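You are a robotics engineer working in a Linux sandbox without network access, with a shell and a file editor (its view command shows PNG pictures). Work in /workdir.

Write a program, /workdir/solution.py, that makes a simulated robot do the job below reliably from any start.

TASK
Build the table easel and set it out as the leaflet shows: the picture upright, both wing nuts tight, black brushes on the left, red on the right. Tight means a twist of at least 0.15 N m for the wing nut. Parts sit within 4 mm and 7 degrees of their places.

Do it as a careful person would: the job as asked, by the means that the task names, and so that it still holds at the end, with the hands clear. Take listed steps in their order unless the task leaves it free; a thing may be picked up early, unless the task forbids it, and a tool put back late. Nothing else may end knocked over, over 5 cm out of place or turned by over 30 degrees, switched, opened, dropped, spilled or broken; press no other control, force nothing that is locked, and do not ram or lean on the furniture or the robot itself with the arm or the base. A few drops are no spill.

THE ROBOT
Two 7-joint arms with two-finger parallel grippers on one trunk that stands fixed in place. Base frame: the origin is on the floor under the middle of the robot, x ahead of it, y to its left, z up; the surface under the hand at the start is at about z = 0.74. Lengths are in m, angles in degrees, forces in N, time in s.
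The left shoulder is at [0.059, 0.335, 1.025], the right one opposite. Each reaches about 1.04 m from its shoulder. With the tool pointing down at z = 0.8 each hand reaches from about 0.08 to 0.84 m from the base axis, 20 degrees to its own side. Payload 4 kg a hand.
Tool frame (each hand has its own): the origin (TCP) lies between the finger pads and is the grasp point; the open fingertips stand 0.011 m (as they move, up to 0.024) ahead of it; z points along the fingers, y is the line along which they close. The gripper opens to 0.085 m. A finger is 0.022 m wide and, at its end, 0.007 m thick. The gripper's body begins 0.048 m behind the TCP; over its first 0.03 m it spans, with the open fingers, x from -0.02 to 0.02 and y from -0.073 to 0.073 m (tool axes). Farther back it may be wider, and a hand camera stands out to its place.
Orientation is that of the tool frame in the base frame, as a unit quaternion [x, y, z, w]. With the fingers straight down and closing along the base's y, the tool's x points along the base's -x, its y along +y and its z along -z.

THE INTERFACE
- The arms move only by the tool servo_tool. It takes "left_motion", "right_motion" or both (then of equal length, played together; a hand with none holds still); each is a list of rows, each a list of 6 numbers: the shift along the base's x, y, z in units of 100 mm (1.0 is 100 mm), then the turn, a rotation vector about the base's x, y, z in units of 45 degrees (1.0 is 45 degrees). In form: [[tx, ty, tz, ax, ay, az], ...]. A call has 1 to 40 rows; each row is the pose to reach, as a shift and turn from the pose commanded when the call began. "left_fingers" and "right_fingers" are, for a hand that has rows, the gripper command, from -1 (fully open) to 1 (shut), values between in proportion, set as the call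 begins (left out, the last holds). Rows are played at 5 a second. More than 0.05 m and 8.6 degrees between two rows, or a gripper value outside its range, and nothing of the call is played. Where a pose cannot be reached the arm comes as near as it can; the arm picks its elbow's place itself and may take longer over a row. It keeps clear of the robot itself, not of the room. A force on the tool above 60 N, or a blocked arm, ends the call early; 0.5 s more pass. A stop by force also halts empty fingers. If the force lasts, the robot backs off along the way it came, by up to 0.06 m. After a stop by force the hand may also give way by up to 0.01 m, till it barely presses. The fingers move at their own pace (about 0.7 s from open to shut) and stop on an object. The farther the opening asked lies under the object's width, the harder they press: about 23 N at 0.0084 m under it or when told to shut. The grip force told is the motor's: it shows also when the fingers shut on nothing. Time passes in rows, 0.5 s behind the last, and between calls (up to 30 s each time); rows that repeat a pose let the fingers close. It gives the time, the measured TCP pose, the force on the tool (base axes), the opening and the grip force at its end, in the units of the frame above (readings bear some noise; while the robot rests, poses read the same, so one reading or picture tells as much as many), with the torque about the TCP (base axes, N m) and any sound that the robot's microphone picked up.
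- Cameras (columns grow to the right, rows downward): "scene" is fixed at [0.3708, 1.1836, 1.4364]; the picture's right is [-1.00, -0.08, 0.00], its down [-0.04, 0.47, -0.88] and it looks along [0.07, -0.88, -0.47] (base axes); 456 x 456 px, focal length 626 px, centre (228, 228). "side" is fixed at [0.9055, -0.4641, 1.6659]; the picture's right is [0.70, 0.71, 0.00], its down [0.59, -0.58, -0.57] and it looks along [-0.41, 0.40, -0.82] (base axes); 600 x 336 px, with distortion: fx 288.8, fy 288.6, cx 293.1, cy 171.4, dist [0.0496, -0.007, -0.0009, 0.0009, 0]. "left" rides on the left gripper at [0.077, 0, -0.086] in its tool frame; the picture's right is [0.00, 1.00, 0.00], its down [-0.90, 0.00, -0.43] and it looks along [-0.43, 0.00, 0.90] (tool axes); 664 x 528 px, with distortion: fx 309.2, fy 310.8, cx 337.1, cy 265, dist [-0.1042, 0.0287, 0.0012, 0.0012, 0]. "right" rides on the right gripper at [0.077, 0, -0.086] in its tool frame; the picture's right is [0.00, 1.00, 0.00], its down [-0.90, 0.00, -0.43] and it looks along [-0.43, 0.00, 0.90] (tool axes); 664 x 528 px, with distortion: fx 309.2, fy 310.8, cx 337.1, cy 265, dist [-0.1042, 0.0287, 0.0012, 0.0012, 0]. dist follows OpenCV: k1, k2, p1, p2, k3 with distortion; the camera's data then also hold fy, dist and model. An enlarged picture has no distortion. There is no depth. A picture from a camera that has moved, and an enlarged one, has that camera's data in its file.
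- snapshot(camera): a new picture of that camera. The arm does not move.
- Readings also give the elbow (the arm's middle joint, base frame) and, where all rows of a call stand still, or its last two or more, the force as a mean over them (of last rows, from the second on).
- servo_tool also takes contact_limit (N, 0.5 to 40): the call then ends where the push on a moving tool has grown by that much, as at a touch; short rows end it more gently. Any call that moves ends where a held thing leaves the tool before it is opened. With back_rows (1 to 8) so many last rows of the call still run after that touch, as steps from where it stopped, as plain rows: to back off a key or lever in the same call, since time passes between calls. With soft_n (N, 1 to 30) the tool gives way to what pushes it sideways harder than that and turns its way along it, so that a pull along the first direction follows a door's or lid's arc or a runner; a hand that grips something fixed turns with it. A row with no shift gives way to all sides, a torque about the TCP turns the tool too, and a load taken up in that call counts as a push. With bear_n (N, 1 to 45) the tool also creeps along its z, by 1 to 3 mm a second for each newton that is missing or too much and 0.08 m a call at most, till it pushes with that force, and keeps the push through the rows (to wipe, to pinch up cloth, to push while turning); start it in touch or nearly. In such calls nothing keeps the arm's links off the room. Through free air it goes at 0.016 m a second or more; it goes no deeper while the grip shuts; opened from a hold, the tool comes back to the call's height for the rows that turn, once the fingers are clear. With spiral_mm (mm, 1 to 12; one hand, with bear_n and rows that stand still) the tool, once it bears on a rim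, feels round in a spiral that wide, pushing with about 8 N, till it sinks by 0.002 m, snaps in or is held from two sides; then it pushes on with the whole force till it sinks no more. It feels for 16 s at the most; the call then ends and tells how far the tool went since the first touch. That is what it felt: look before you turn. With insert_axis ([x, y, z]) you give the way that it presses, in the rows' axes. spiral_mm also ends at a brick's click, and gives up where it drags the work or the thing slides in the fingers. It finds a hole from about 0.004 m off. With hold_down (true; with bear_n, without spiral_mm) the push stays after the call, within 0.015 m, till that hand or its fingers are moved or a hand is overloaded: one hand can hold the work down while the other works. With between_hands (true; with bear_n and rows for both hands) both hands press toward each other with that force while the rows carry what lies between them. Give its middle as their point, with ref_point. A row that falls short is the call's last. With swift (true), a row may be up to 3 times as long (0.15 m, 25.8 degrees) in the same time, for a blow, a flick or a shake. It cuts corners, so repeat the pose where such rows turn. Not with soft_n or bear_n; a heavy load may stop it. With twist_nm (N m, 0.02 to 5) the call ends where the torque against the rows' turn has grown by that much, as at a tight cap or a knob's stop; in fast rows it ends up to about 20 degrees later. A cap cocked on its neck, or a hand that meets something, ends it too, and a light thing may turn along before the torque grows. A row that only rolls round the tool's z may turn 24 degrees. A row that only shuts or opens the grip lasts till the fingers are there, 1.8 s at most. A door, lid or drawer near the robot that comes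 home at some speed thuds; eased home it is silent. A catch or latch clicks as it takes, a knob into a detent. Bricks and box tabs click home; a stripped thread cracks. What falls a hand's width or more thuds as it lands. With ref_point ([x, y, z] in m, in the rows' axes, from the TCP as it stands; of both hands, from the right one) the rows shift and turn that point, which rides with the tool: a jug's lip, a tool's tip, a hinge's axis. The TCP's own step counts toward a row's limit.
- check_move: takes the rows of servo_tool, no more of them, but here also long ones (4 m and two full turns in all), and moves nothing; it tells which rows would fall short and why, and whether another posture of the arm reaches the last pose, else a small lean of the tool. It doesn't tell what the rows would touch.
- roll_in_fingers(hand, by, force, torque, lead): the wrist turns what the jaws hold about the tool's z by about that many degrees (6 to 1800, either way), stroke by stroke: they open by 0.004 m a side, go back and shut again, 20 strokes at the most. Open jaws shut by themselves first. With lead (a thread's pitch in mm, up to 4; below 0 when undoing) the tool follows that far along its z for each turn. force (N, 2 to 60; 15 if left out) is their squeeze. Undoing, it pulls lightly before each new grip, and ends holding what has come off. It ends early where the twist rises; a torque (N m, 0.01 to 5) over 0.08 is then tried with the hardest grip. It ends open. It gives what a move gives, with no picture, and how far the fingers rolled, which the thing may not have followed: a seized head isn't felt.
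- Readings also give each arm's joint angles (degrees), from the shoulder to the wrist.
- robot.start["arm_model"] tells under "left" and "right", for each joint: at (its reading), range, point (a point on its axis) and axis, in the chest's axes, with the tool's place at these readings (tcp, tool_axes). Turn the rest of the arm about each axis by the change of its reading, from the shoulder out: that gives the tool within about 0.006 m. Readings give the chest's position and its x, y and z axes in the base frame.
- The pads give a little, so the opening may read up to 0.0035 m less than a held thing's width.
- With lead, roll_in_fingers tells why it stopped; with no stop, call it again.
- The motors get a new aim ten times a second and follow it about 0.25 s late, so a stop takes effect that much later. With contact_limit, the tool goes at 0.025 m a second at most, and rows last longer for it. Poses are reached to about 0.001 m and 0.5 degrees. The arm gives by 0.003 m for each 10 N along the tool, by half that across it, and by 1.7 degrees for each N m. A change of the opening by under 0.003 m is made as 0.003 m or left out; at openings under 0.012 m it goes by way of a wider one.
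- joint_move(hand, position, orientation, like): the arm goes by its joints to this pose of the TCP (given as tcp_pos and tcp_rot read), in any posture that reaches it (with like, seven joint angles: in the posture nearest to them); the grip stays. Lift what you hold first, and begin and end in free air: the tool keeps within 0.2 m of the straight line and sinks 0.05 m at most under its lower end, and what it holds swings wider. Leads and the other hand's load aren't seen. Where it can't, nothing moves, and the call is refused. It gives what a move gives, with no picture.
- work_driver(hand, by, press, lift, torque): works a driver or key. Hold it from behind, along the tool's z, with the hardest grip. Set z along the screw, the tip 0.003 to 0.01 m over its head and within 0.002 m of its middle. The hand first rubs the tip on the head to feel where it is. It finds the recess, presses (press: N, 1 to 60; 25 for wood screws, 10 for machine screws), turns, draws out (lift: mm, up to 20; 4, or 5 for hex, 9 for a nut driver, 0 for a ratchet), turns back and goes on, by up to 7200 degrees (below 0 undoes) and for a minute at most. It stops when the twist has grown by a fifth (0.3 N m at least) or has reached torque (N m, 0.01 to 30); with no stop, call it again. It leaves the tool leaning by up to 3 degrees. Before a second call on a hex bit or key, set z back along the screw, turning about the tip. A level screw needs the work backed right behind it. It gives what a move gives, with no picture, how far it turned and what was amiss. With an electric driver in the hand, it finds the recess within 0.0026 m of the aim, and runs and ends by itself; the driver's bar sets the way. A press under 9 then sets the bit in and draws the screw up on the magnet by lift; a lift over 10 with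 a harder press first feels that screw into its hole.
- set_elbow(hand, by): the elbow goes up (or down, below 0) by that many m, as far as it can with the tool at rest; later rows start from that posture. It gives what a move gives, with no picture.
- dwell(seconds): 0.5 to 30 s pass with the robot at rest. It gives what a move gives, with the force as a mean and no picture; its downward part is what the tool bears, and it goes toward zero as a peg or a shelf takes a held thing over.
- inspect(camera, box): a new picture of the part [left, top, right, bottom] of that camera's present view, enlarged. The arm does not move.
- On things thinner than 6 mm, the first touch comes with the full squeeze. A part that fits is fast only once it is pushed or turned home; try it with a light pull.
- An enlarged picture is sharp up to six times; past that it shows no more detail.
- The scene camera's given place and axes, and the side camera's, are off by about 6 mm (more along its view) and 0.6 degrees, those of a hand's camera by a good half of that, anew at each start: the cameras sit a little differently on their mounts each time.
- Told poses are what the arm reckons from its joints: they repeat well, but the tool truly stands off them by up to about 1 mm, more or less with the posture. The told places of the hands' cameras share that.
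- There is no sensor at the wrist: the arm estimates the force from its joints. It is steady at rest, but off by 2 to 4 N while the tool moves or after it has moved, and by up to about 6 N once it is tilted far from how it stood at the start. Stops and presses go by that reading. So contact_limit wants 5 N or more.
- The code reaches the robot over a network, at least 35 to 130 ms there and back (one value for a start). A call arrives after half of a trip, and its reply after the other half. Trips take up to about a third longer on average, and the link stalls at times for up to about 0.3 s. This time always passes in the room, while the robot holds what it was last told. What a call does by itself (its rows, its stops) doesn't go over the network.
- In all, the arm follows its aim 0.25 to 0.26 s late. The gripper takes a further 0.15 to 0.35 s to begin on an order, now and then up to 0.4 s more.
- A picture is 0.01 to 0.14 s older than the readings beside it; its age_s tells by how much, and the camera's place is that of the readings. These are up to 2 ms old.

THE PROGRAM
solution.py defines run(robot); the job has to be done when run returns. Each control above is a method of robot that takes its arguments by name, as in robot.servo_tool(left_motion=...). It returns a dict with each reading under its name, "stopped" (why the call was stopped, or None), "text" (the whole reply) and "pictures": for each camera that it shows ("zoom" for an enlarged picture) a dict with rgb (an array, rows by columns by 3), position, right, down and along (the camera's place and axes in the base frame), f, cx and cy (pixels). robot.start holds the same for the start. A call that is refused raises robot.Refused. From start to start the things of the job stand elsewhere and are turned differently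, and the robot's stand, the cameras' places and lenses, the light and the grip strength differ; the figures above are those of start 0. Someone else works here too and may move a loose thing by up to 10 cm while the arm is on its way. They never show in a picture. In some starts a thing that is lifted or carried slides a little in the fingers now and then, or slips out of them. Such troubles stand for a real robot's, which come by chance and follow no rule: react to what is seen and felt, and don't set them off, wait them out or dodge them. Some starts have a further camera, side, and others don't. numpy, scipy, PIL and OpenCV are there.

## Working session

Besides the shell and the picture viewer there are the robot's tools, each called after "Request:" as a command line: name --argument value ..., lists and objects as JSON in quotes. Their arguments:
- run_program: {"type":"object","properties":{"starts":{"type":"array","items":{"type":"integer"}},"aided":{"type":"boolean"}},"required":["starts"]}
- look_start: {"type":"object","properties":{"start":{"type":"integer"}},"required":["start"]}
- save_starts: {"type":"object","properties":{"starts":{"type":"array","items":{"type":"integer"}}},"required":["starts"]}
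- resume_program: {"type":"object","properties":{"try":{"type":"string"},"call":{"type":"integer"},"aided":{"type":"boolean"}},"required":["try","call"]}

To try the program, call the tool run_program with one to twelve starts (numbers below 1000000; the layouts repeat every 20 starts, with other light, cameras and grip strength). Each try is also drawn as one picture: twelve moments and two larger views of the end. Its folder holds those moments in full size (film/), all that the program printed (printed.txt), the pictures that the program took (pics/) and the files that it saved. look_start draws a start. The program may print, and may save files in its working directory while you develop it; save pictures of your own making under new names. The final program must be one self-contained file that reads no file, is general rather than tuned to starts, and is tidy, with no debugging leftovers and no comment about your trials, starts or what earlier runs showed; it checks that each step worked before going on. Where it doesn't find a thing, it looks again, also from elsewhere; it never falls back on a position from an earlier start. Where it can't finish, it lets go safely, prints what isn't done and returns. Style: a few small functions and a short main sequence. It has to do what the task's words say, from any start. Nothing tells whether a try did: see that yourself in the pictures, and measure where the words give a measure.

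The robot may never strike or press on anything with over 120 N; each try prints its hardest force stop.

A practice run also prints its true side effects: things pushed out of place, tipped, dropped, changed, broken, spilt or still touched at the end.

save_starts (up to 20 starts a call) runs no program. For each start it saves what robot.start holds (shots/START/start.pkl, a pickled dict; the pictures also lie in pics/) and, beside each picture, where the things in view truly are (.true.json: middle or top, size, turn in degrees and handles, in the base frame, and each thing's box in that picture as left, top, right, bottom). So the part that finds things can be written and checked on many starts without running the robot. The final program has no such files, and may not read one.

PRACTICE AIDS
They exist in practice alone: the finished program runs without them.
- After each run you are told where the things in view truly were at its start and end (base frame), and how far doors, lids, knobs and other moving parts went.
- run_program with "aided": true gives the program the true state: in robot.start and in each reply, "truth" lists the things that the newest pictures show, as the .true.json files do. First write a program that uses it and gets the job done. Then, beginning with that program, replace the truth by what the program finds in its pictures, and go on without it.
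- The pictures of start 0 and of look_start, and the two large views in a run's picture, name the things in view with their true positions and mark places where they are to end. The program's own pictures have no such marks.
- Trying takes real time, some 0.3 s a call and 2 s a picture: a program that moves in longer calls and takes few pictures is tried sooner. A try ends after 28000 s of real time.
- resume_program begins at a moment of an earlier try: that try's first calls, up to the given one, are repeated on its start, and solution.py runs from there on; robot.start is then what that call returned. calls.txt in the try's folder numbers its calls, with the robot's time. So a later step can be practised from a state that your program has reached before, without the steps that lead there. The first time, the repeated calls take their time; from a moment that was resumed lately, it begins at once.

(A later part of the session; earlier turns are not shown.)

```bash
cd /workdir; cat dev/f_survey.py dev/g_grips.py
```

```text
# ----------------------------------------------------------------------------------------------
# Finding things
# ----------------------------------------------------------------------------------------------
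CELL = 0.002
CELLS = np.stack(np.meshgrid(np.arange(0.1, 1.05, CELL), np.arange(-0.8, 0.8, CELL), [0.0], indexing='ij'), -1)[:, :, 0]


def top_view(view, height):
    """The view's colours at the cells of a level plane, the table's grey as 1, and which cells it shows."""
    points = CELLS + height * Z
    pixels = view.project(points)
    colours = view.sample(view.rgb, pixels).astype(np.float32) + 4
    shown = view.inside(pixels) & ~hidden_cells(view, height, view.screens)
    return colours / view.grey, shown


def hidden_cells(view, height, boxes):
    """The cells of a level plane that the boxes hide from the view."""
    eye, mask = place_of(view.pose), np.zeros(CELLS.shape[:2], np.uint8)
    for corners in corners_of(boxes).reshape(-1, 8, 3):
        if height < corners[:, 2].max() and corners[:, 2].min() < eye[2]:
            cast = eye + (corners - eye) * (eye[2] - height) / np.clip(eye[2] - corners[:, 2:], 0.005, eye[2] - height)
            cv2.fillConvexPoly(mask, cv2.convexHull(np.round((cast - CELLS[0, 0])[:, 1::-1] / CELL).astype(np.int32)), 1)
    return mask > 0


def is_wood(colours):
    return colours[..., 0] > 1.28 * colours[..., 2]


def is_felt(colours):
    return (colours[..., 1] > 1.05 * colours[..., 0]) & (colours[..., 1] > 0.95 * colours[..., 2]) & (colours[..., 0] < 0.6)


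def vote(views, height, test):
    """For each cell, the share of the views that show it which find the test true."""
    tops = [top_view(view, height) for view in views]
    return sum(shown & test(colours) for colours, shown in tops) / np.maximum(1, sum(shown for _, shown in tops))


def rectangles(votes, size, band, yaws, count):
    """Where rectangles lie that have the votes in a band inside their outline and none outside, the best first."""
    offsets = np.stack(np.meshgrid(*[np.arange(-110, 111) * CELL] * 2, [0.0], indexing='ij'), -1)[:, :, 0]
    scores = []
    for yaw in yaws:
        over = (np.abs(carry(rz(-yaw), offsets))[..., :2] - np.array(size) / 2).max(axis=2)
        inner, border = (over < 0) & (over > -band), (over >= 0) & (over < 0.014)
        kernel = inner / inner.sum() - border / border.sum()
        scores.append(cv2.filter2D(np.float32(votes), -1, kernel, borderType=cv2.BORDER_CONSTANT))
    best, turns, found = np.max(scores, axis=0), np.argmax(scores, axis=0), []
    while len(found) < count and best.max() > 0.02:
        cell = np.unravel_index(best.argmax(), best.shape)
        found.append(shift(*CELLS[cell] + TABLE * Z) @ rz(yaws[turns[cell]]))
        trace('  rectangle', found[-1], best.max())
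        best[np.linalg.norm(CELLS - CELLS[cell], axis=2) < max(0.025, 0.4 * max(size))] = 0
    return found


def locate(views, shape, guess, reach, turning, screens=NO_BOXES):
    """A shape that lies flat within reach mm and turning degrees of the guess: its pose and the views' support."""
    step = max(1.0, reach / 8)
    pose, _ = search(views, shape, guess, grid((reach, step), (reach, step), None, None, None, (turning, step * 0.6)), step, screens)
    return refine(views, shape, pose, (step * 2, step * 2, 0.3, 0.05, 0.05, step), (step + 1, 2, 1, 0.7), screens)


def find_base(bench, views):
    """The base is the wooden rectangle that has its edges."""
    guesses = rectangles(vote(views, 0.76, is_wood), (0.2, 0.3), 0.1, range(-40, 41, 2), 3)
    changes = grid((21, 3), (21, 3), None, None, None, (4, 2))
    fits = [search([view], SHAPES['base'], guess, changes, 3) for guess in guesses for view in views]
    if not fits:
        raise Trouble('the base was not found')
    trace('bases', np.array([fit[1] for fit in fits]))
    bench.parts.append(Part('base', max(fits, key=lambda fit: fit[1])[0]))


def calibrate(hand):
    """Finds how the hand's camera sits on its mount, from its fingers and from views of the base all round."""
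    base, views, places = hand.bench.base, [], []
    first, way = hand.yaw, np.sign(hand.joints[6])
    for yaw, distance, leans in ((140, 0.32, (10, 25, -5)), (80, 0.26, (30, 15, 0)), (20, 0.3, (15, 30, 0))):
        views.append(hand.go_and_look(carry(base.pose, (0, 0, 0.03)), distance, first + way * (yaw + np.array([0, 25])), leans))
        pose, _ = search(views[-1:], base.shape, base.pose, grid((22, 2), (22, 2), (8, 8), None, None, (3, 1.5)), 2)
        places.append(place_of(refine(views[-1:], base.shape, pose, (4, 4, 8, 0.3, 0.3, 2), (4, 3, 2, 1))[0]))
    terms = np.concatenate([np.c_[np.eye(3)[:, :2], -view.pose[:3, :3]] for view in views])
    solution = np.linalg.lstsq(terms, np.concatenate(places - base.pose[2, 3] * Z), rcond=None)[0]
    hand.mount[:3] += solution[2:] / MM
    guess = shift(*solution[:2], base.pose[2, 3]) @ rz(yaw_of(pose))
    base.pose, support = refine(views, base.shape, guess, (3, 3, 0.3, 0.02, 0.02, 2), (3, 2, 1.5, 1, 0.7),
                                fingers=pad_shape(hand.opening))
    trace('calibrate', hand.side, hand.mount, base.pose, support)
    if support < 0.5:
        raise Trouble('the base does not look as it should')
    return views


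def find_tray(bench, hand, kind, middle, views):
    """The tray on that hand's side of the base, and the parts packed in it."""
    beside = (CELLS[..., 1] - bench.base.pose[1, 3]) * SIDES[hand.side] > 0.2
    for guess in rectangles(vote(views, 0.748, is_felt) * beside, (0.26, 0.22), 0.02, range(-40, 41, 2), 2):
        view = hand.go_and_look(place_of(guess), 0.42)
        pose, _ = search([view], SHAPES[kind], guess @ at(-middle), grid((78, 3), (15, 3), None, None, None, (4, 2)), 2.5)
        packed = np.concatenate([pose @ place @ SHAPES[name].boxes for name, place in PACKED[kind]])
        pose, support = locate([view], SHAPES[kind], pose, 6, 2, packed)
        trace(kind, pose, support)
        if support > 0.5:
            bench.parts += [Part(kind, pose)] + [Part(name, pose @ place) for name, place in PACKED[kind]]
            return view
    raise Trouble(f'the {kind} was not found')


def points_of(scans):
    """The points that the scans show on and above the table."""
    points = np.concatenate([stereo(views[0], other) for views in scans for other in views[1:]])
    return points[((points[:, :3] > (0.14, -0.8, TABLE - 0.012)) & (points[:, :3] < (1.05, 0.8, 1.05))).all(axis=1)]


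def chroma_match(kind, colours):
    """From 0 to 1, how well each colour suits the kind of part."""
    if kind not in CHROMAS:
        return np.ones(len(colours))
    return np.exp(-0.5 * ((-np.diff(np.log(colours)) - CHROMAS[kind]) ** 2).sum(axis=1) / 0.13 ** 2)


def leads(bench, kind, points, count):
    """Places where points of the part's colour make a patch of about its size, with nothing tall on it."""
    def tally(weights):
        cells = [np.append(values, values[-1] + CELL) - CELL / 2 for values in (CELLS[:, 0, 0], CELLS[0, :, 1])]
        return np.histogram2d(points[:, 0], points[:, 1], cells, weights=weights)[0]
    low = points[:, 2] < TABLE + 0.075
    weights = low * np.clip(bench.distances(points) / 0.012 - 0.25, 0, 1) ** 2 * (0.06 + chroma_match(kind, points[:, 3:]))
    votes = np.minimum(cv2.GaussianBlur(tally(weights), (0, 0), 1.5), 1)
    votes /= 1 + 3 * cv2.blur(tally(~low * 1.0), (35, 35))
    width, length = FOOTPRINTS[kind]
    return rectangles(votes, np.array([width + 8, length + 8]) * MM, 0.02, range(0, 180, 6 if length > 100 else 45), count)


def bedded(bench, frame, length):
    """The frame raised and sloped so that a thing of that length along its y lies on whatever is there."""
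    steps = np.linspace(-0.5, 0.5, 30) * length * MM
    heights = bench.floor(carry(frame, np.outer(steps, Y))) - frame[2, 3]
    slopes = (heights[15:, None] - heights[:15]) / (steps[15:, None] - steps[:15])
    middles = heights[:15] - slopes * steps[:15]
    return frame @ shift(z=middles.max()) @ rx(np.degrees(np.arctan(slopes.flat[middles.argmax()])))


def recognise(bench, kind, lead, views):
    """The pose in which the part, lying in any way about the lead, suits the views best, and their support."""
    shape, screens, length = SHAPES[kind], bench.screens(), FOOTPRINTS[kind][1]
    if length > 100:
        frames = [bedded(bench, lead, length) @ rz(yaw) for yaw in (0, 180)]
        changes, blur = grid((14, 2), (34, 2), None, None, None, (8, 2)), 2.0
    else:
        floors = np.unique(np.round(bench.floor(around(lead, 0.012)), 3))
        frames = [moved(lead, (floor - TABLE) * Z) @ rz(yaw) for floor in floors for yaw in range(0, 360, 15)]
        changes, blur = grid((13.5, 1.5), (13.5, 1.5)), 1.3
    guesses = [(*search(views[:1], shape, frame @ rest, inv(rest) @ changes @ rest, blur, screens), index)
               for index, rest in enumerate(RESTS[kind]) for frame in frames]
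    guesses = [guess for index in range(len(RESTS[kind]))
               for guess in sorted(guesses, key=lambda guess: -guess[1] * (guess[2] == index))[:3]]
    spread = np.repeat((3, min(10, 400 / length)), 3)
    fits = [refine(views, shape, guess[0], spread, (4, 3, 2, 1.5, 1, 0.7), screens) for guess in guesses]
    pose, support = max(fits, key=lambda fit: fit[1])
    pixels = [view.project(carry(pose, view.contour(shape, pose, screens)[0])) for view in views]
    colour = max(chroma_match(kind, (view.sample(view.rgb, 0.85 * some + 0.15 * some.mean(axis=0)) + 4.0) / view.grey).mean()
                 for view, some in zip(views, pixels)) if min(map(len, pixels)) else 0
    trace('recognise', kind, lead, pose, support, colour, np.array([fit[1] for fit in fits]))
    return pose, support * (colour > 0.08)


def nearest_hand(bench, place):
    hand = bench.hands['left' if place[1] > 0 else 'right']
    hand.other.park()
    hand.fingers(FULL_OPENING)
    return hand


def examine(bench, kind, lead):
    """Looks closely at a lead from two sides. Gives the pose of the part if it lies there."""
    hand, radius = nearest_hand(bench, place_of(lead)), FOOTPRINTS[kind][1] * MM / 2 + 0.02
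    views = [hand.go_and_look(place_of(lead), 0.27 + radius / 2, points=around(lead, radius))]
    views.append(hand.go_and_look(place_of(lead), 0.27 + radius / 2, points=around(lead, radius), unlike=views[0]))
    pose, support = recognise(bench, kind, lead, views)
    return pose if support > 0.6 else None


def find(bench, kind, near, points=None):
    """Finds a part that the bench does not know of: among the points, else in new scans ever farther from near."""
    places = [np.array([x, y, TABLE]) for x in (0.35, 0.55, 0.75) for y in (-0.5, -0.2, 0.1, 0.4)]
    places = [near] + sorted(places, key=lambda place: np.linalg.norm(place - near))
    seen = []
    for place in [None] * (points is not None) + places:
        try:
            if place is not None:
                hand = nearest_hand(bench, place)
                hand.go_and_look(place, 0.4)
                points = points_of([hand.scan()])
            for lead in leads(bench, kind, points, 4):
                if sum(apart(lead, other)[0] < 0.015 for other in seen) < 2:
                    seen.append(lead)
                    pose = examine(bench, kind, lead)
                    if pose is not None:
                        return pose
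        except Trouble as trouble:
            trace('find', trouble)
    raise Trouble(f'the {kind} was not found')


def survey(bench):
    """Finds all the parts, and whatever else stands about."""
    scans = []
    for side, hand in bench.hands.items():
        hand.other.park()
        for ahead, tilt in ((0.35, 0), (0.57, 12)):
            hand.travel_to_easiest([shift(ahead, 0.24 * SIDES[side], 1.15) @ pointing(yaw, tilt) for yaw in (0, -15, 15)])
            scans.append(hand.scan())
    bench.note(points_of(scans))
    views = [views[0] for views in scans]
    find_base(bench, views)
    for side, kind, middle in (('left', 'wood tray', -35), ('right', 'small tray', -23)):
        bench.hands[side].other.park()
        views += calibrate(bench.hands[side])
        views.append(find_tray(bench, bench.hands[side], kind, middle, views))
        check_packed(bench, kind, views[-1])
    bench.note(points_of(scans))


def check_packed(bench, kind, view):
    """Keeps those of a tray's parts that the view shows in their places."""
    for part in bench.parts[-len(PACKED[kind]):]:
        pose, support = refine([view], part.shape, part.pose, (2, 2, 0.4, 0.4, 0.4, 1.5), screens=bench.screens(part))
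        trace('packed', part.kind, inv(part.pose) @ pose, support)
        if part.kind == 'brush':
            colour = np.median(view.sample(view.rgb, view.project(carry(part.pose, np.outer(np.arange(50, 105, 5) * MM, Z)))), axis=0)
            part.colour = 'red' if colour[0] > 1.4 * colour[1] + 10 else 'black'
            trace(part.colour, colour)
        if support < 0.4:
            bench.parts.remove(part)


# ----------------------------------------------------------------------------------------------
# Choosing grips
# ----------------------------------------------------------------------------------------------
READY = 0.06        # how far the fingers stand back from a part before they take it


class Grip:
    """The tool's pose in a part's frame. The pads lie about the frame's origin and reach under mm below it."""

    def __init__(self, frame, tilt, width, under, cost=0.0, play=14):
        sine, cosine = np.sin(np.radians(max(abs(tilt), 0.01))), np.cos(np.radians(tilt))
        behind = under * sine / cosine
        ahead = min(under * cosine / sine, 22 / cosine - behind)
        way = 1 if tilt >= 0 else -1
        corner = frame @ at(way * (behind - ahead) / 2, 0, -under)
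        self.pose = corner @ pointing(0, tilt) @ at(-11 * way, 0, -finger_tip(width * MM))
        self.width, self.open, self.cost = width * MM, (width + play) * MM, cost


class Goal:
    """Where a part is to be put. It hovers before the mouth, goes in along the way by depth, and is let go drop short."""

    def __init__(self, pose, way=-Z, depth=0.0, drop=0.0, hover=0.02, cost=0.0, turned=None):
        self.pose, self.way, self.depth, self.drop, self.hover = pose, way, depth, drop, hover
        self.cost, self.turned = cost, turned

    def short(self, distance):
        return moved(self.pose, -distance * self.way)


class Handling:
    """How a kind of part is handled, in mm and in its own frame.

    grips serve while it stands upright, pinches (point, axis and width) however it lies. It is lifted by lift
    and taken home by step. turns are the poses, from its seat, in which it may be put in. The hand steps aside by
    peek for a view of a seat that the part hides."""

    def __init__(self, grips, pinches, lift, step, turns=(np.eye(4),), drop=0, hover=12, peek=0):
        self.grips, self.pinches, self.turns = grips, pinches, turns
        self.lift, self.drop, self.hover, self.peek = lift * MM, drop * MM, hover * MM, peek * MM
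        self.way, self.depth = unit(step), np.linalg.norm(step) * MM

    def goal(self, seat, turned):
        pose = seat @ turned
        return Goal(pose, pose[:3, :3] @ self.way, self.depth, self.drop, self.hover, turned=turned)


def slat_grips(width, height, unders, end, middle=True, play=10):
    """Across a slat, at its middle or, leaning outward, at either end."""
    grips = [Grip(at(z=height) @ rz(yaw), tilt, width, under, abs(tilt) / 60 - under / 30, play)
             for yaw in (-90, 90) for tilt in (0, -20, 20, -35, 35) for under in unders if middle]
    return grips + [Grip(at(0, side * end, height) @ rz(-90 * side * np.sign(tilt)), tilt, width, under,
                         0.5 + abs(tilt) / 100 - under / 30 + (tilt < 0), play)
                    for side in (-1, 1) for tilt in (38, 48, 58, -55, -62) for under in unders]


def slat_pinches(width, thickness):
    return [((0, y, thickness / 2), axis, size) for y in (0, -35, 35) for axis, size in ((X, width), (Z, thickness))]


ROUND = range(-180, 180, 30)
SPINS = [rz(angle) for angle in ROUND]
HANDLING = {
    'upright': Handling([Grip(at(z=height) @ rz(yaw), tilt, 18, 14, abs(tilt - 50) / 40 + height / 200 + abs(yaw) / 200, 20)
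                         for height in (125, 145, 170) for tilt in (25, 34, 42, 50, 58) for yaw in (0, -90, 90)],
                        [((0, 0, z), axis, 18) for z in (125, 150) for axis in (X, Y)], 45, (0, 0, -30)),
    'peg': Handling([Grip(at(-18) @ rx(roll), tilt, 14, 8, abs(tilt - 40) / 60 + abs(roll) / 40, 10)
                     for tilt in (15, 24, 33, 42) for roll in (0, -20, 20)],
                    [((x, 0, 0), Y, 14) for x in (-16, -8)], 25, (26, 0, 0), [rx(angle) for angle in range(-60, 61, 15)]),
    'ledge': Handling(slat_grips(48, 9, (7.5,), 82, middle=False, play=6), slat_pinches(48, 16), 40, (0, 0, -148), hover=34),
    'picture': Handling([Grip(at(0, y, 95) @ rz(yaw), tilt, 12, 10, abs(tilt) / 60 + abs(y) / 60, 12)
                         for yaw in (-90, 90) for tilt in (0, -15, 15, -28, 28) for y in (0, -22, 22)],
                        [((0, y, z), X, 12) for y, z in ((0, 93), (0, 12), (-62, 60), (62, 60))],
                        45, (0, 0, -12), [at(-6) @ ry(-lean) @ at(6) for lean in (1, 5, 9)]),
    'clamp bar': Handling(slat_grips(48, 7, (5.5, 11), 70), slat_pinches(48, 14), 35, (0, 0, -27), hover=41),
    'head rail': Handling(slat_grips(24, 5, (3.5, 9), 62), slat_pinches(24, 10), 30, (0, 0, -21)),
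    'washer': Handling([Grip(at(z=1) @ rz(yaw), tilt, 18, 3.5, abs(tilt) / 60, 10)
                        for yaw in ROUND for tilt in (0, -20, 20, -35, 35)],
                       [((0, 0, 1), spin[:3, 0], 18) for spin in SPINS[:6]], 25, (0, 0, -11), SPINS, drop=3.5, peek=24),
    'nut': Handling([Grip(at(z=7) @ rz(yaw), tilt, 14, 4.5, abs(tilt) / 30, 10)
                     for yaw in (-90, 90) for tilt in (0, -10, 10, -20, 20)],
                    [((0, 0, 15), Y, 32), ((0, 0, 9), Z, 18)], 25, (0, 0, -9), SPINS, drop=9, peek=24),
    'palette': Handling([Grip(at(z=9) @ rz(yaw), tilt, 46, 6, abs(tilt) / 60, 10)
                         for yaw in (-90, 90) for tilt in (0, -15, 15, -30, 30)],
                        slat_pinches(46, 16), 30, (0, 0, -6), [rz(0), rz(180)]),
    'pot': Handling([Grip(at(z=30) @ rz(yaw), tilt, 44, 14, abs(tilt) / 80)
                     for yaw in ROUND for tilt in (0, -25, 25, -45, 45)],
                    [((0, 0, 26), axis, 44) for axis in (X, Y)], 50, (0, 0, -10), SPINS),
    'brush': Handling([Grip(at(z=95) @ rz(yaw), tilt, 10.4, 12, abs(tilt - 50) / 40)
                       for yaw in ROUND for tilt in (34, 42, 50, 58)],
                      [((0, 0, z), X, 10.4) for z in (95, 75)], 50, (0, 0, -35), SPINS),
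}


def pinch_grips(bench, part):
    """Grips from above, as deep as the floor allows, for those of the part's pinches that lie about level."""
    grips = []
    for point, axis, width in HANDLING[part.kind].pinches:
        middle, axis = carry(part.pose, np.array(point) * MM), part.pose[:3, :3] @ axis
        if abs(axis[2]) > 0.5 and part.kind != 'picture':
            continue
        if part.kind == 'nut':
            middle, axis = middle - abs(axis[2]) * width * MM / 2 * Z, unit(axis * (1, 1, 0))
        frame = shift(*middle)
        frame[:3, 1:3] = np.c_[axis, unit(Z - axis[2] * axis)]
        frame[:3, 0] = np.cross(frame[:3, 1], frame[:3, 2])
        deepest = min(12, (middle[2] - bench.floor(middle[None], part)[0]) / MM - 0.5)
        grips += [Grip(inv(part.pose) @ frame @ rz(yaw), tilt, width, under, 1.2 + abs(tilt) / 60 - under / 15, 10)
                  for yaw in (0, 180) for tilt in (0, 15, -15, 30, -30, 45, -45, 58, -58)
                  for under in (deepest, deepest - 2, deepest - 4.5) if under > 0.2]
    return grips


def crowding(poses, opening, obstacles):
    """A cost for how near to things the gripper comes on its way through the poses."""
    gripper, poses = gripper_boxes(round(opening, 3)), np.array(path_through(poses, 0.025))[:, None]
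    tips = clearance((poses @ gripper[TIPS]).reshape(-1, 4, 4), obstacles, 0.004)
    body = clearance((poses @ np.delete(gripper, TIPS, axis=0)).reshape(-1, 4, 4), obstacles, 0.015) if tips > 0.3 * MM else 0
    return np.inf if body < 2 * MM else (0.004 - tips) * 100 + (0.015 - body) * 80


def taking(part, grip):
    """The tool's poses before a part, on it, and with the part lifted."""
    taken = part.pose @ grip.pose
    return [taken @ shift(z=-READY), taken, moved(taken, HANDLING[part.kind].lift * Z)]


def placing(goal, grip):
    """The tool's poses with a part before its goal, in it, and after it has been let go."""
    placed = goal.short(goal.drop) @ grip.pose
    return [goal.short(goal.depth + goal.hover) @ grip.pose, placed, placed @ shift(z=-0.04)]


def ways_to_take(bench, part):
    """The grips that there is room for, each with its cost."""
    things, found = bench.things(part), []
    for grip in HANDLING[part.kind].grips * bool(part.pose[2, 2] > 0.9) + pinch_grips(bench, part):
        poses = taking(part, grip)
        if clearance(grip.pose @ gripper_boxes(round(grip.width, 3))[10:], part.shape.boxes) > 2 * MM:
            cost = grip.cost + crowding(poses[1:], grip.width, things)
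            cost += np.isfinite(cost) and crowding(poses[:2], grip.open, things)
            found.append((cost + 1.5 * sum(apart(grip.pose, other)[1] < 10 for other in part.failed), grip))
    return [(cost, grip) for cost, grip in found if np.isfinite(cost)]


def seat_goals(part, seat):
    """A function that gives the part's goals in its seat for a grip."""
    how = HANDLING[part.kind]
    goals = [how.goal(seat, turned) for turned in how.turns]
    for goal in goals:
        goal.cost = apart(goal.pose, part.pose)[1] / 150
    return lambda grip: goals if part.kind != 'nut' or grip in how.grips else []


def free_spots(bench, part):
    """Level places on the base, the trays or the table between them, with room for the part at some turn."""
    lying = np.concatenate([corners_of(other.boxes[:1]) for other in bench.parts if other.kind in (*PACKED, 'base')])
    low, high = lying.min(axis=0) + 0.04, lying.max(axis=0) + (0.1, -0.04, 0)
    width, length = np.array(FOOTPRINTS[part.kind]) * MM / 2 + 0.008
    patch = np.array([(x, y, 0) for x in np.linspace(-width, width, 5) for y in np.linspace(-length, length, 5 + int(length / 0.004))])
    frames = [shift(x, y, TABLE) @ rz(yaw) for x in np.arange(low[0], high[0], 0.015) for y in np.arange(low[1], high[1], 0.015)
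              for yaw in ((0,) if length < 0.04 else (0, 90))]
    floors = bench.floor(np.concatenate([carry(frame, patch) for frame in frames]), part).reshape(len(frames), -1)
    spots = [moved(frame, (floor[0] - TABLE) * Z) for frame, floor in zip(frames, floors) if np.ptp(floor) < 2 * MM]
    room = shift(z=0.054) @ np.diag([width, length, 0.05, 1])
    things, found = bench.things(part), []
    for spot in sorted(spots, key=lambda spot: np.linalg.norm(place_of(spot) - carry(bench.base.pose, -0.05 * X))):
        if len(found) < 8 and all(apart(spot, other)[0] > 0.07 for other in found) and clearance((spot @ room)[None], things) > 0:
            found.append(spot)
    return found


def rest_goals(bench, part, now):
    """A function that gives the goals for setting the part down with a grip, best in a way better than it lies now."""
    spots, rests = free_spots(bench, part), RESTS[part.kind]
    now = np.argmax([rest[2, :3] @ now[2, :3] for rest in rests])
    yaws = ROUND if FOOTPRINTS[part.kind][1] < 64 else (0, 180)

    def goals(grip):
        found = []
        for rank, rest in enumerate(rests):
            down = (rest @ grip.pose)[:3, 2]
            tilt = np.degrees(np.arccos(np.clip(-down[2], -1, 1)))
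            lean = np.clip(tilt - 40, 0, LEANS.get(part.kind, 0))
            pose = turn(unit(np.cross(down, -Z)) * lean) @ rest
            lowest = [corners_of(boxes)[:, 2].min() for boxes in (
                pose @ part.shape.boxes, pose @ grip.pose @ gripper_boxes(round(grip.open, 3))[TIPS])]
            rise = max(lean / 25 * MM - lowest[0], 0.002 - lowest[1]) if lean else max(0, 0.0005 - lowest[1])
            if tilt - lean < 68 and rise + lowest[0] < 0.013:
                cost = rank + 4 * (rank >= now) + (tilt - lean) / 60 + (rise + lowest[0]) * 100
                found += [Goal(spot @ rz(yaw) @ shift(z=rise) @ pose, cost=cost + 0.1 * index, turned=spot @ rz(yaw) @ rest)
                          for index, spot in enumerate(spots) for yaw in yaws]
        return found
    return goals


def plan(bench, part, goals_for, holder=None):
    """The best hand, grip and goal for moving the part, after their cost. The holder, if any, keeps its grip."""
    things, options = bench.things(part), []
    hands = [holder] if holder else bench.hands.values()
    for cost, grip in [(0, holder.grip)] if holder else ways_to_take(bench, part):
        for hand in hands:
            first = [] if holder else taking(part, grip)
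            across = max(0, (bench.base.pose[1, 3] - part.pose[1, 3]) * SIDES[hand.side]) * 6
            if holder or hand.chain.may_reach(first):
                options += [(cost + goal.cost + across, hand, grip, goal, first) for goal in goals_for(grip)]
    best, tries = (np.inf, None, None, None), 0
    for cost, hand, grip, goal, first in sorted(options, key=lambda option: option[0]):
        if cost >= best[0] - 0.2 or tries > (25 if best[0] - cost < 2 else 100):
            break
        last = placing(goal, grip)
        if hand.chain.may_reach(last):
            cost += crowding(last, grip.width + 8 * MM, things)
            if cost < best[0] - 0.2:
                hand.chain.avoid, hand.chain.tops = hand.other.chain.column, bench.tops(part)
                cost += hand.chain.effort(first + last, hand.joints)
                best, tries = min(best, (cost, hand, grip, goal), key=lambda option: option[0]), tries + 1
    trace('plan', part.kind, best[0], tries, *((best[1].side, best[2].pose, best[3].turned) if best[1] else ()))
    return best
```

```bash
cd /workdir; cat dev/h_seeing.py dev/i_handling.py dev/j_nuts.py dev/k_job.py
```

```text
# ----------------------------------------------------------------------------------------------
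# Keeping track of the parts by eye
# ----------------------------------------------------------------------------------------------
def see_group(bench, views, parts, frame, spread, changes=None, radius=np.inf):
    """Corrects the poses of parts that are one body, from their edges near the frame. Gives the views' support."""
    shape, screens = Shape(), bench.screens(*parts)
    for part in parts:
        shape.include(part.shape, inv(frame) @ part.pose)
    if changes is None:
        pose, support = refine(views, shape.within(radius), frame, spread, screens=screens)
    else:
        pose, support = relocate(views, shape.within(radius), frame, spread, changes, screens)
    trace('  group', parts[0].kind, len(parts), radius, inv(frame) @ pose, support)
    for part in parts:
        part.pose = pose @ inv(frame) @ part.pose
    return support


def see_lying(bench, part, view):
    """Corrects the pose of a part that lies about where it was last seen. Gives the view's support."""
    turning = min(15, 600 / FOOTPRINTS[part.kind][1])
    return see_group(bench, [view], [part], shift(*part.middle), (2, 2, 0.4, 0.4, 0.4, turning / 2),
                     grid((7, 1), (7, 1), None, None, None, (turning, turning / 3)))


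def see_held(hand, view):
    """Corrects how the load sits in the fingers: near how it was taken, unless it has clearly slid."""
    shape, screens = Shape().include(hand.load.shape, hand.taken), hand.bench.screens(hand.load)
    pads = hand.felt @ shift(z=0.012)
    shape = Shape().include(shape, shift(z=-0.012))
    pose, support = refine([view], shape, pads, (0.7, 0.3, 0.7, 0.3, 0.6, 0.3), (2, 1, 0.7), screens)
    slid, better = pose, support
    for reach, turning, enough in ((6, 8, 0.85), (16, 40, 0.55)):
        if better < enough:
            slid, better = relocate([view], shape, slid, (2, 0.3, 2, 0.3, 3, 0.3),
                                    grid((reach, reach / 8), None, (reach, reach / 8), None, (turning, turning / 16)), screens)
    trace('held', hand.load.kind, inv(pads) @ pose, support, *((inv(pads) @ slid, better) if better > support + 0.04 else ()))
    has_slid = better > max(support + 0.12, 0.6)
    hand.hold = inv(hand.felt) @ (slid if has_slid else pose) @ shift(z=-0.012) @ hand.taken
    if has_slid:
        hand.taken = hand.hold
    hand.load.pose = hand.felt @ hand.hold
    return max(support, better)


def see_easel(bench, view):
    """Corrects the pose of the base and of the uprights, which lean in their sockets. Gives the view's support."""
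    base = bench.base
    level = shift(*base.pose[:2, 3], (base.pose[2, 3] + TABLE) / 2) @ rz(yaw_of(base.pose)) @ inv(base.pose)
    for part in bench.built:
        part.pose = level @ part.pose
    support = see_group(bench, [view], bench.built, base.pose, (2, 2, 1, 0.4, 0.4, 0.7))
    for reach, enough in ((6, 0.7), (24, 0.45)):
        if support < enough:
            support = see_group(bench, [view], bench.built, base.pose, (2, 2, 1, 0.4, 0.4, 0.7),
                                grid((reach, reach / 8), (reach, reach / 8), None, None, None, (reach / 3, reach / 12)))
    rack = [part for part in bench.built[1:] if part.kind == 'upright' or is_on_uprights(part.seat)]
    if any(part.kind == 'head rail' for part in rack):
        see_group(bench, [view], rack, base.pose @ FOOT, (0.4, 0.4, 0.3, 0.4, 0.6, 0.6),
                  grid(None, None, None, (1.2, 0.3), (1.8, 0.3), (2, 1)))
        return support
    rests = [inv(seat_of(bench, part.seat)) @ part.pose for part in rack[2:]]
    for part in rack[:2]:
        socket = base.pose @ part.seat
        lean = turn(np.degrees(np.cross(Z, carry(inv(socket) @ part.pose, 0.2 * Z) / 0.2)))
        guess = socket @ lean @ rz(yaw_of(inv(socket) @ part.pose))
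        part.pose, seen = refine([view], part.shape, guess, (0.4, 0.4, 0.3, 0.5, 0.5, 0.5), screens=bench.screens(part))
        trace('  upright', inv(socket) @ part.pose, seen)
    for part, rest in zip(rack[2:], rests):
        part.pose = seat_of(bench, part.seat) @ rest
    return support


def is_on_uprights(seat):
    local = carry(inv(FOOT), place_of(seat))
    return abs(local[0]) < 0.02 and local[2] > 0.03


def seat_of(bench, seat):
    """Where a seat of the base's frame is now. Those on the uprights lean with the nearest one, or with both."""
    uprights = [part for part in bench.all('upright') if part.seat is not None and part.seat[1, 3] * seat[1, 3] > -1e-4]
    if not is_on_uprights(seat):
        return bench.base.pose @ seat
    tops = [carry(part.pose, 0.2 * Z) for part in sorted(uprights, key=lambda part: part.seat[1, 3])]
    up = unit(sum(part.pose[:3, 2] for part in uprights))
    ahead = unit(np.cross(tops[1] - tops[0] if len(tops) == 2 else bench.base.pose[:3, 1], up))
    rack = shift(*np.mean([place_of(part.pose) for part in uprights], axis=0))
    rack[:3, :3] = np.c_[ahead, np.cross(up, ahead), up]
    return rack @ shift(y=-np.mean([part.seat[1, 3] for part in uprights])) @ inv(FOOT) @ seat


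def find_easel(hand):
    """Looks at the whole easel, and searches for it if it has been moved."""
    bench, base = hand.bench, hand.bench.base
    view = hand.go_and_look(carry(base.pose, (0, 0, 0.05)), 0.42)
    if see_easel(bench, view) < 0.5:
        guess = search([view], base.shape, base.pose, grid((110, 4), (110, 4), None, None, None, (30, 3)), 4)[0]
        change = locate([view], base.shape, guess, 6, 3)[0] @ inv(base.pose)
        for part in bench.built:
            part.pose = change @ part.pose
        if see_easel(bench, view) < 0.4:
            raise Trouble('the easel is not to be seen')


# ----------------------------------------------------------------------------------------------
# Taking a part and putting it in its seat
# ----------------------------------------------------------------------------------------------
PECKS = [(0, 0)] + [(radius * np.cos(angle), radius * np.sin(angle))
                    for radius in (1.2, 2.4) for angle in np.radians((0, 180, 60, 240, 120, 300)) + radius]


def take(hand, part, grip, then):
    """Takes the part with that grip and lifts it, in a posture that lets the tool go on through the poses in then."""
    hand.other.park()
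    hand.fingers(grip.open)
    ready, *later = taking(part, grip)
    hand.travel(ready, later + then)
    if see_lying(hand.bench, part, hand.look(np.r_[corners_of(part.boxes), around(shift(*part.middle), 0.02)])) < 0.45:
        raise Lost(part)
    part.failed.append(grip.pose)
    ready, taken, lifted = taking(part, grip)
    hand.go(taken @ shift(z=-0.03))
    if hand.go(taken, step=0.005, contact_limit=8) and apart(hand.felt, taken)[0] > 2.5 * MM:
        raise Trouble(f'the fingers met something on the way to the {part.kind}')
    hand.fingers(0)
    trace('gripped', hand.opening * 1000, grip.width * 1000, hand.force)
    if not -3 * MM < hand.opening - grip.width < 2.5 * MM:
        hand.fingers(max(grip.open, hand.opening + 0.006))
        raise Lost(part)
    off = inv(hand.felt) @ taken
    hand.pick_up(part, shift(*place_of(off) * (1, 0, 1)) @ ry(turn_of(off)[1]) @ inv(grip.pose))
    hand.go(lifted, step=0.008)
    see_held(hand, hand.look(np.r_[corners_of(part.boxes), around(hand.felt, 0.015)]))
    part.failed.pop()


def line_up(hand, seat, turned, first):
    """Brings the load up to the mouth of its seat, correcting by eye as it goes. Gives its goal."""
    bench, how = hand.bench, HANDLING[hand.load.kind]
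    views = [hand.look()]
    see_held(hand, views[0])
    if see_easel(bench, views[0]) < 0.25 and first:
        raise Trouble('the easel is not where it was')
    if how.peek:
        hand.go(moved(hand.pose @ shift(x=-how.peek), 0.012 * Z), step=0.008)
        views.append(hand.look(around(how.goal(seat_of(bench, seat), turned).short(how.depth), 0.03)))
    for gap in (7, 3.5, 7, 3.5, 7, 3.5, None):
        mouth = how.goal(seat_of(bench, seat), np.eye(4)).short(how.depth)
        see_group(bench, views[:2] + views[2:][-1:], bench.built, mouth, (1.5, 1.5, 1, 0.3, 0.3, 0.4), radius=0.085)
        goal = how.goal(seat_of(bench, seat), turned)
        off = place_of(goal.pose) - place_of(hand.load.pose)
        trace('off', inv(goal.pose) @ hand.load.pose)
        if (off @ goal.way < how.depth + 5 * MM and np.linalg.norm(np.cross(off, goal.way)) < 1.3 * MM
                and apart(goal.pose, hand.load.pose)[1] < 1.2):
            return goal
        if gap is None:
            raise Trouble(f'the {hand.load.kind} could not be lined up')
        left = max(off @ goal.way - 0.004, how.depth + gap * MM)
        hand.go(*[goal.short(distance) @ inv(hand.hold) for distance in (left, how.depth + gap * MM)], step=0.004)
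        views.append(hand.look(np.concatenate([corners_of(hand.load.boxes), around(mouth, 0.025)])))
        see_held(hand, views[-1])


def way_left(hand, goal):
    return (place_of(goal.pose) - place_of(hand.load.pose)) @ goal.way


def feed(hand, goal, short, step, limit):
    """Moves the load toward its goal till that much is left or it is held up. Gives the way that is left."""
    left = way_left(hand, goal)
    for _ in range(6):
        poses = [goal.short(distance) @ inv(hand.hold) for distance in (max(left - 1.5 * MM, short), short)]
        stop = hand.go(*poses, step=step, contact_limit=limit)
        before, left = left, way_left(hand, goal)
        trace('feed', left * 1000, stop and 'stop', hand.force @ goal.pose[:3, :3], inv(goal.pose) @ hand.load.pose)
        if not stop or left < max(short, 0) + 1.5 * MM or left > before - 1.5 * MM:
            break
    return left


def shove(hand, pose, way, limit):
    """Pushes the tool along the way to the pose with up to limit N, making up for the arm's give. Then it eases off."""
    calm, trim = hand.force, np.zeros(3)
    give = hand.chain.give(hand.joints, way)
    for _ in range(40):
        error = place_of(pose) - place_of(hand.felt)
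        left, push = error @ way, (calm - hand.force) @ way
        if left < 0.3 * MM or push > limit:
            break
        trim += 0.3 * (error - left * way)
        ahead = (place_of(hand.pose) - place_of(pose)) @ way + min(left + 1.5 * MM, 3 * MM)
        if hand.go(moved(pose, ahead * way + trim + (give - (give @ way) * way) * (push + 2) * (push > 1.5)), step=2 * MM):
            raise Trouble('the push was stopped')
    trace('shove', left * 1000, push, (error - left * way) * 1000, calm - hand.force - push * way)
    hand.go(hand.felt, step=3 * MM)
    return left


def has_entered(hand, goal):
    """Tries the mouth of the seat with the load."""
    if hand.load.kind == 'peg':
        return shove(hand, goal.short(14 * MM) @ inv(hand.hold), goal.way, 15) < 7 * MM
    inside = max(goal.depth - 7 * MM, goal.drop)
    return feed(hand, goal, inside, 0.7 * MM, 6) < inside + 2.5 * MM


def enter(hand, seat, turned):
    """Gets the load into the mouth of its seat, pecking round where it should be if need be. Gives its goal."""
    for count, peck in enumerate(PECKS * 2):
        if count % 5 == 0:
            seen = line_up(hand, seat, turned, count == 0)
            across = np.linalg.svd(seen.way[None])[2][1:]
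        goal = copy.copy(seen)
        goal.pose = moved(seen.pose, peck @ across * MM)
        if count:
            hand.go(goal.short(goal.depth + 2.5 * MM) @ inv(hand.hold), step=0.002)
        if has_entered(hand, goal):
            return goal
        hand.go(moved(hand.felt, (way_left(hand, goal) - goal.depth - 4 * MM) * goal.way), step=0.003)
    raise Trouble(f'the {hand.load.kind} did not enter its seat')


def slide_home(hand, goal):
    """Takes a load that has entered its seat the rest of the way."""
    if way_left(hand, goal) > goal.drop + 7 * MM and feed(hand, goal, goal.drop + 4 * MM, 3 * MM, 8) > goal.drop + 7 * MM:
        raise Trouble(f'the {hand.load.kind} stuck on its way')
    if feed(hand, goal, goal.drop or -4 * MM, 0.7 * MM, 5) > goal.drop + 2.5 * MM:
        raise Trouble(f'the {hand.load.kind} did not go home')


def press_peg_home(hand, seat):
    """Pushes on the peg's head with the leading edge of the shut fingertips."""
    home = seat_of(hand.bench, seat)
    way, slant = home[:3, 0], shift(*carry(home, -0.016 * X) - place_of(hand.pose)) @ hand.pose
    pushing = slant @ at(11, 0, -finger_tip(0) + 1)
    hand.go(moved(hand.pose, -0.02 * way), step=0.008)
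    hand.go(moved(pushing, -0.027 * way), step=0.008)
    hand.fingers(0)
    left = shove(hand, moved(pushing, 1.5 * MM * way), way, 36)
    hand.go(moved(hand.pose, -0.006 * way))
    return left


def hold_base_down(hand, busy, line_y):
    """Presses the base onto the table, clear of the other hand's poses and near the line that it pushes along."""
    bench, side = hand.bench, SIDES[hand.side]
    others = np.concatenate([pose @ gripper_boxes(0.025) for pose in busy])
    things = np.concatenate([bench.screens(bench.base, hand.other.load), bench.clutter, bench.base.boxes[1:2]])
    hand.mind_surroundings()
    options = []
    places = (-62, 112, 18.4), (-62, 36, 18.4), (-15, 60, 18.4), (-15, 90, 18.4), (-62, -30, 18.4), (45, 128, 53.6)
    for (x, y, z), lean, yaw in itertools.product(places, (5, 15, 25, 35), (-90, 90, 0, 180)):
        pose = bench.base.pose @ at(x, y * side, z + 11 * np.sin(np.radians(lean))) @ rx(-lean * side) @ pointing(yaw, 0) @ at(z=-24.3)
        poses = [pose @ shift(z=-READY), pose]
        gap = min(clearance(pose @ gripper_boxes(0.0), others, 0.05) for pose in poses)
        if gap > 0.02:
            options.append((crowding(poses, 0.0, things) + abs(y * side * MM - line_y) * 8 + (0.05 - gap) * 30 + lean / 25, poses))
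    options = [(cost + hand.chain.effort(poses, hand.joints), poses) for cost, poses in sorted(options, key=lambda option: option[0])[:30]]
    cost, (ready, pose) = min(options, key=lambda option: option[0], default=(np.inf, (None, None)))
    if not np.isfinite(cost):
        raise Trouble('there is no room to hold the base')
    hand.fingers(0)
    hand.travel(ready, [pose])
    hand.go(moved(pose, 0.005 * Z), step=0.015)
    hand.follow([hand.pose] * 8, bear_n=36, hold_down=True, insert_axis=[0, 0, -1])
    trace('hold', cost, inv(bench.base.pose) @ pose, hand.force, inv(pose) @ hand.felt)


def put_in(hand, seat, goal):
    """Takes the load to its seat and leaves it there."""
    part, poses = hand.load, placing(goal, hand.grip)
    hand.travel(poses[0], poses[1:])
    checkpoint(hand.bench, 'hover ' + part.kind)
    if part.kind == 'nut':
        return screw_on(hand, seat, goal.turned)
    if part.kind == 'peg':
        hold_base_down(hand.other, poses, seat[1, 3])
        enter(hand, seat, goal.turned)
        hand.let_go()
        press_peg_home(hand, seat)
        hand.other.back_off(READY)
    else:
        slide_home(hand, enter(hand, seat, goal.turned))
        hand.let_go()
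    hand.back_off(0.04)
    part.seat, part.pose = seat, seat_of(hand.bench, seat) @ (np.eye(4) if part.kind == 'picture' else goal.turned)


def set_down(hand, goal):
    """Leaves the load at a free place."""
    part, poses = hand.load, placing(goal, hand.grip)
    hand.travel(poses[0], poses[1:])
    see_held(hand, hand.look(np.r_[corners_of(part.boxes), around(hand.felt, 0.015)]))
    feed(hand, goal, 0, 2 * MM, 5)
    hand.let_go()
    hand.back_off(0.04)
    part.pose, part.failed = goal.turned, []


def sits_in(hand, part, seat):
    """Looks whether the part is in its seat."""
    view = hand.look()
    see_easel(hand.bench, view)
    pose, support = refine([view], part.shape, part.pose, (2, 2, 2, 1.5, 1.5, 1.5), screens=hand.bench.screens(part))
    trace('seated', part.kind, inv(part.pose) @ pose, support)
    return True


def screw_on(hand, seat, turned):
    goal = line_up(hand, seat, turned, True)
    feed(hand, goal, goal.drop, 0.7 * MM, 6)
    part = hand.load
    hand.let_go()
    hand.back_off(0.04)
    part.seat, part.pose = seat, goal.pose


# ----------------------------------------------------------------------------------------------
# The job
# ----------------------------------------------------------------------------------------------
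# The leaflet's steps: the kind of part, its colour, and its seat in the base's frame.
STEPS = [
    ('upright', None, FOOT @ at(0, -60)), ('upright', None, FOOT @ at(0, 60)),
    ('peg', None, FOOT @ at(-9, 60, 50)), ('peg', None, FOOT @ at(-9, -60, 50)),
    ('ledge', None, FOOT @ at(-7, 0, 57)), ('picture', None, FOOT @ at(-15.5, 0, 73)),
    ('clamp bar', None, FOOT @ at(-7, 0, 178)), ('head rail', None, FOOT @ at(0, 0, 205)),
    ('washer', None, FOOT @ at(0, 60, 215)), ('washer', None, FOOT @ at(0, -60, 215)),
    ('nut', None, FOOT @ at(0, 60, 217)), ('nut', None, FOOT @ at(0, -60, 217)),
    ('palette', None, at(-64.2, 0, 18.4)), ('pot', None, at(-62.2, 112.2, 18.4)), ('pot', None, at(-62.2, -112.2, 18.4)),
    ('brush', 'black', at(72, 128.2, 18.4)), ('brush', 'black', at(18, 128.2, 18.4)),
    ('brush', 'red', at(72, -128.2, 18.4)), ('brush', 'red', at(18, -128.2, 18.4)),
]


def loose_parts(bench, kind, colour):
    """The parts of that kind that are still to be built in. If none is known, one is searched for."""
    parts = [part for part in bench.all(kind) if part.seat is None and part.colour == colour]
    if not parts:
        parts = [Part(kind, find(bench, kind, place_of(bench.base.pose), bench.strays))]
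        parts[0].colour = colour
        bench.parts += parts
        bench.note(bench.strays)
    return parts


def refind(bench, part):
    """Searches for a part that was dropped or has been moved."""
    bench.parts.remove(part)
    part.pose, part.failed = find(bench, part.kind, np.array([*part.middle[:2], TABLE])), []
    bench.parts.append(part)
    bench.note(bench.strays)


def fit(bench, kind, colour, seat):
    """Puts a part in its seat or, if no grip serves for that, sets it down in a handier way. Tells which it did."""
    plans = [(plan(bench, part, seat_goals(part, seat_of(bench, seat))), part) for part in loose_parts(bench, kind, colour)]
    (cost, hand, grip, goal), part = min(plans, key=lambda option: option[0][0])
    if hand:
        take(hand, part, grip, placing(goal, grip))
        put_in(hand, seat, goal)
        return sits_in(hand, part, seat)
    cost, hand, grip, goal = plan(bench, part, rest_goals(bench, part, part.pose))
    if not hand:
        raise Trouble(f'no grip on the {kind} is within reach')
    take(hand, part, grip, placing(goal, grip))
    set_down(hand, goal)
    checkpoint(bench, 'set down ' + kind)
    return False


def free_hands(bench):
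    """After a trouble: draws the hands back, and sets down what they hold."""
    for hand in bench.hands.values():
        hand.pose = hand.felt
        if hand.load:
            hand.go(moved(hand.pose, 0.02 * hand.load.pose[:3, 2]), step=0.005, contact_limit=12)
            goal = plan(bench, hand.load, rest_goals(bench, hand.load, rx(180)), hand)[3]
            if goal:
                set_down(hand, goal)
        elif hand.gap_finder()(hand.pose) < ROOM:
            hand.back_off(0.04)


def do_step(bench, kind, colour, seat):
    """Tries one of the leaflet's steps till it is done. Tells whether it is."""
    lost = None
    for _ in range(7):
        try:
            if lost:
                refind(bench, lost)
            lost = None
            if fit(bench, kind, colour, seat):
                return True
        except Trouble as trouble:
            trace('TROUBLE', kind, trouble)
            if lost:
                return False
            lost = getattr(trouble, 'part', None)
            free_hands(bench)
    return False
```

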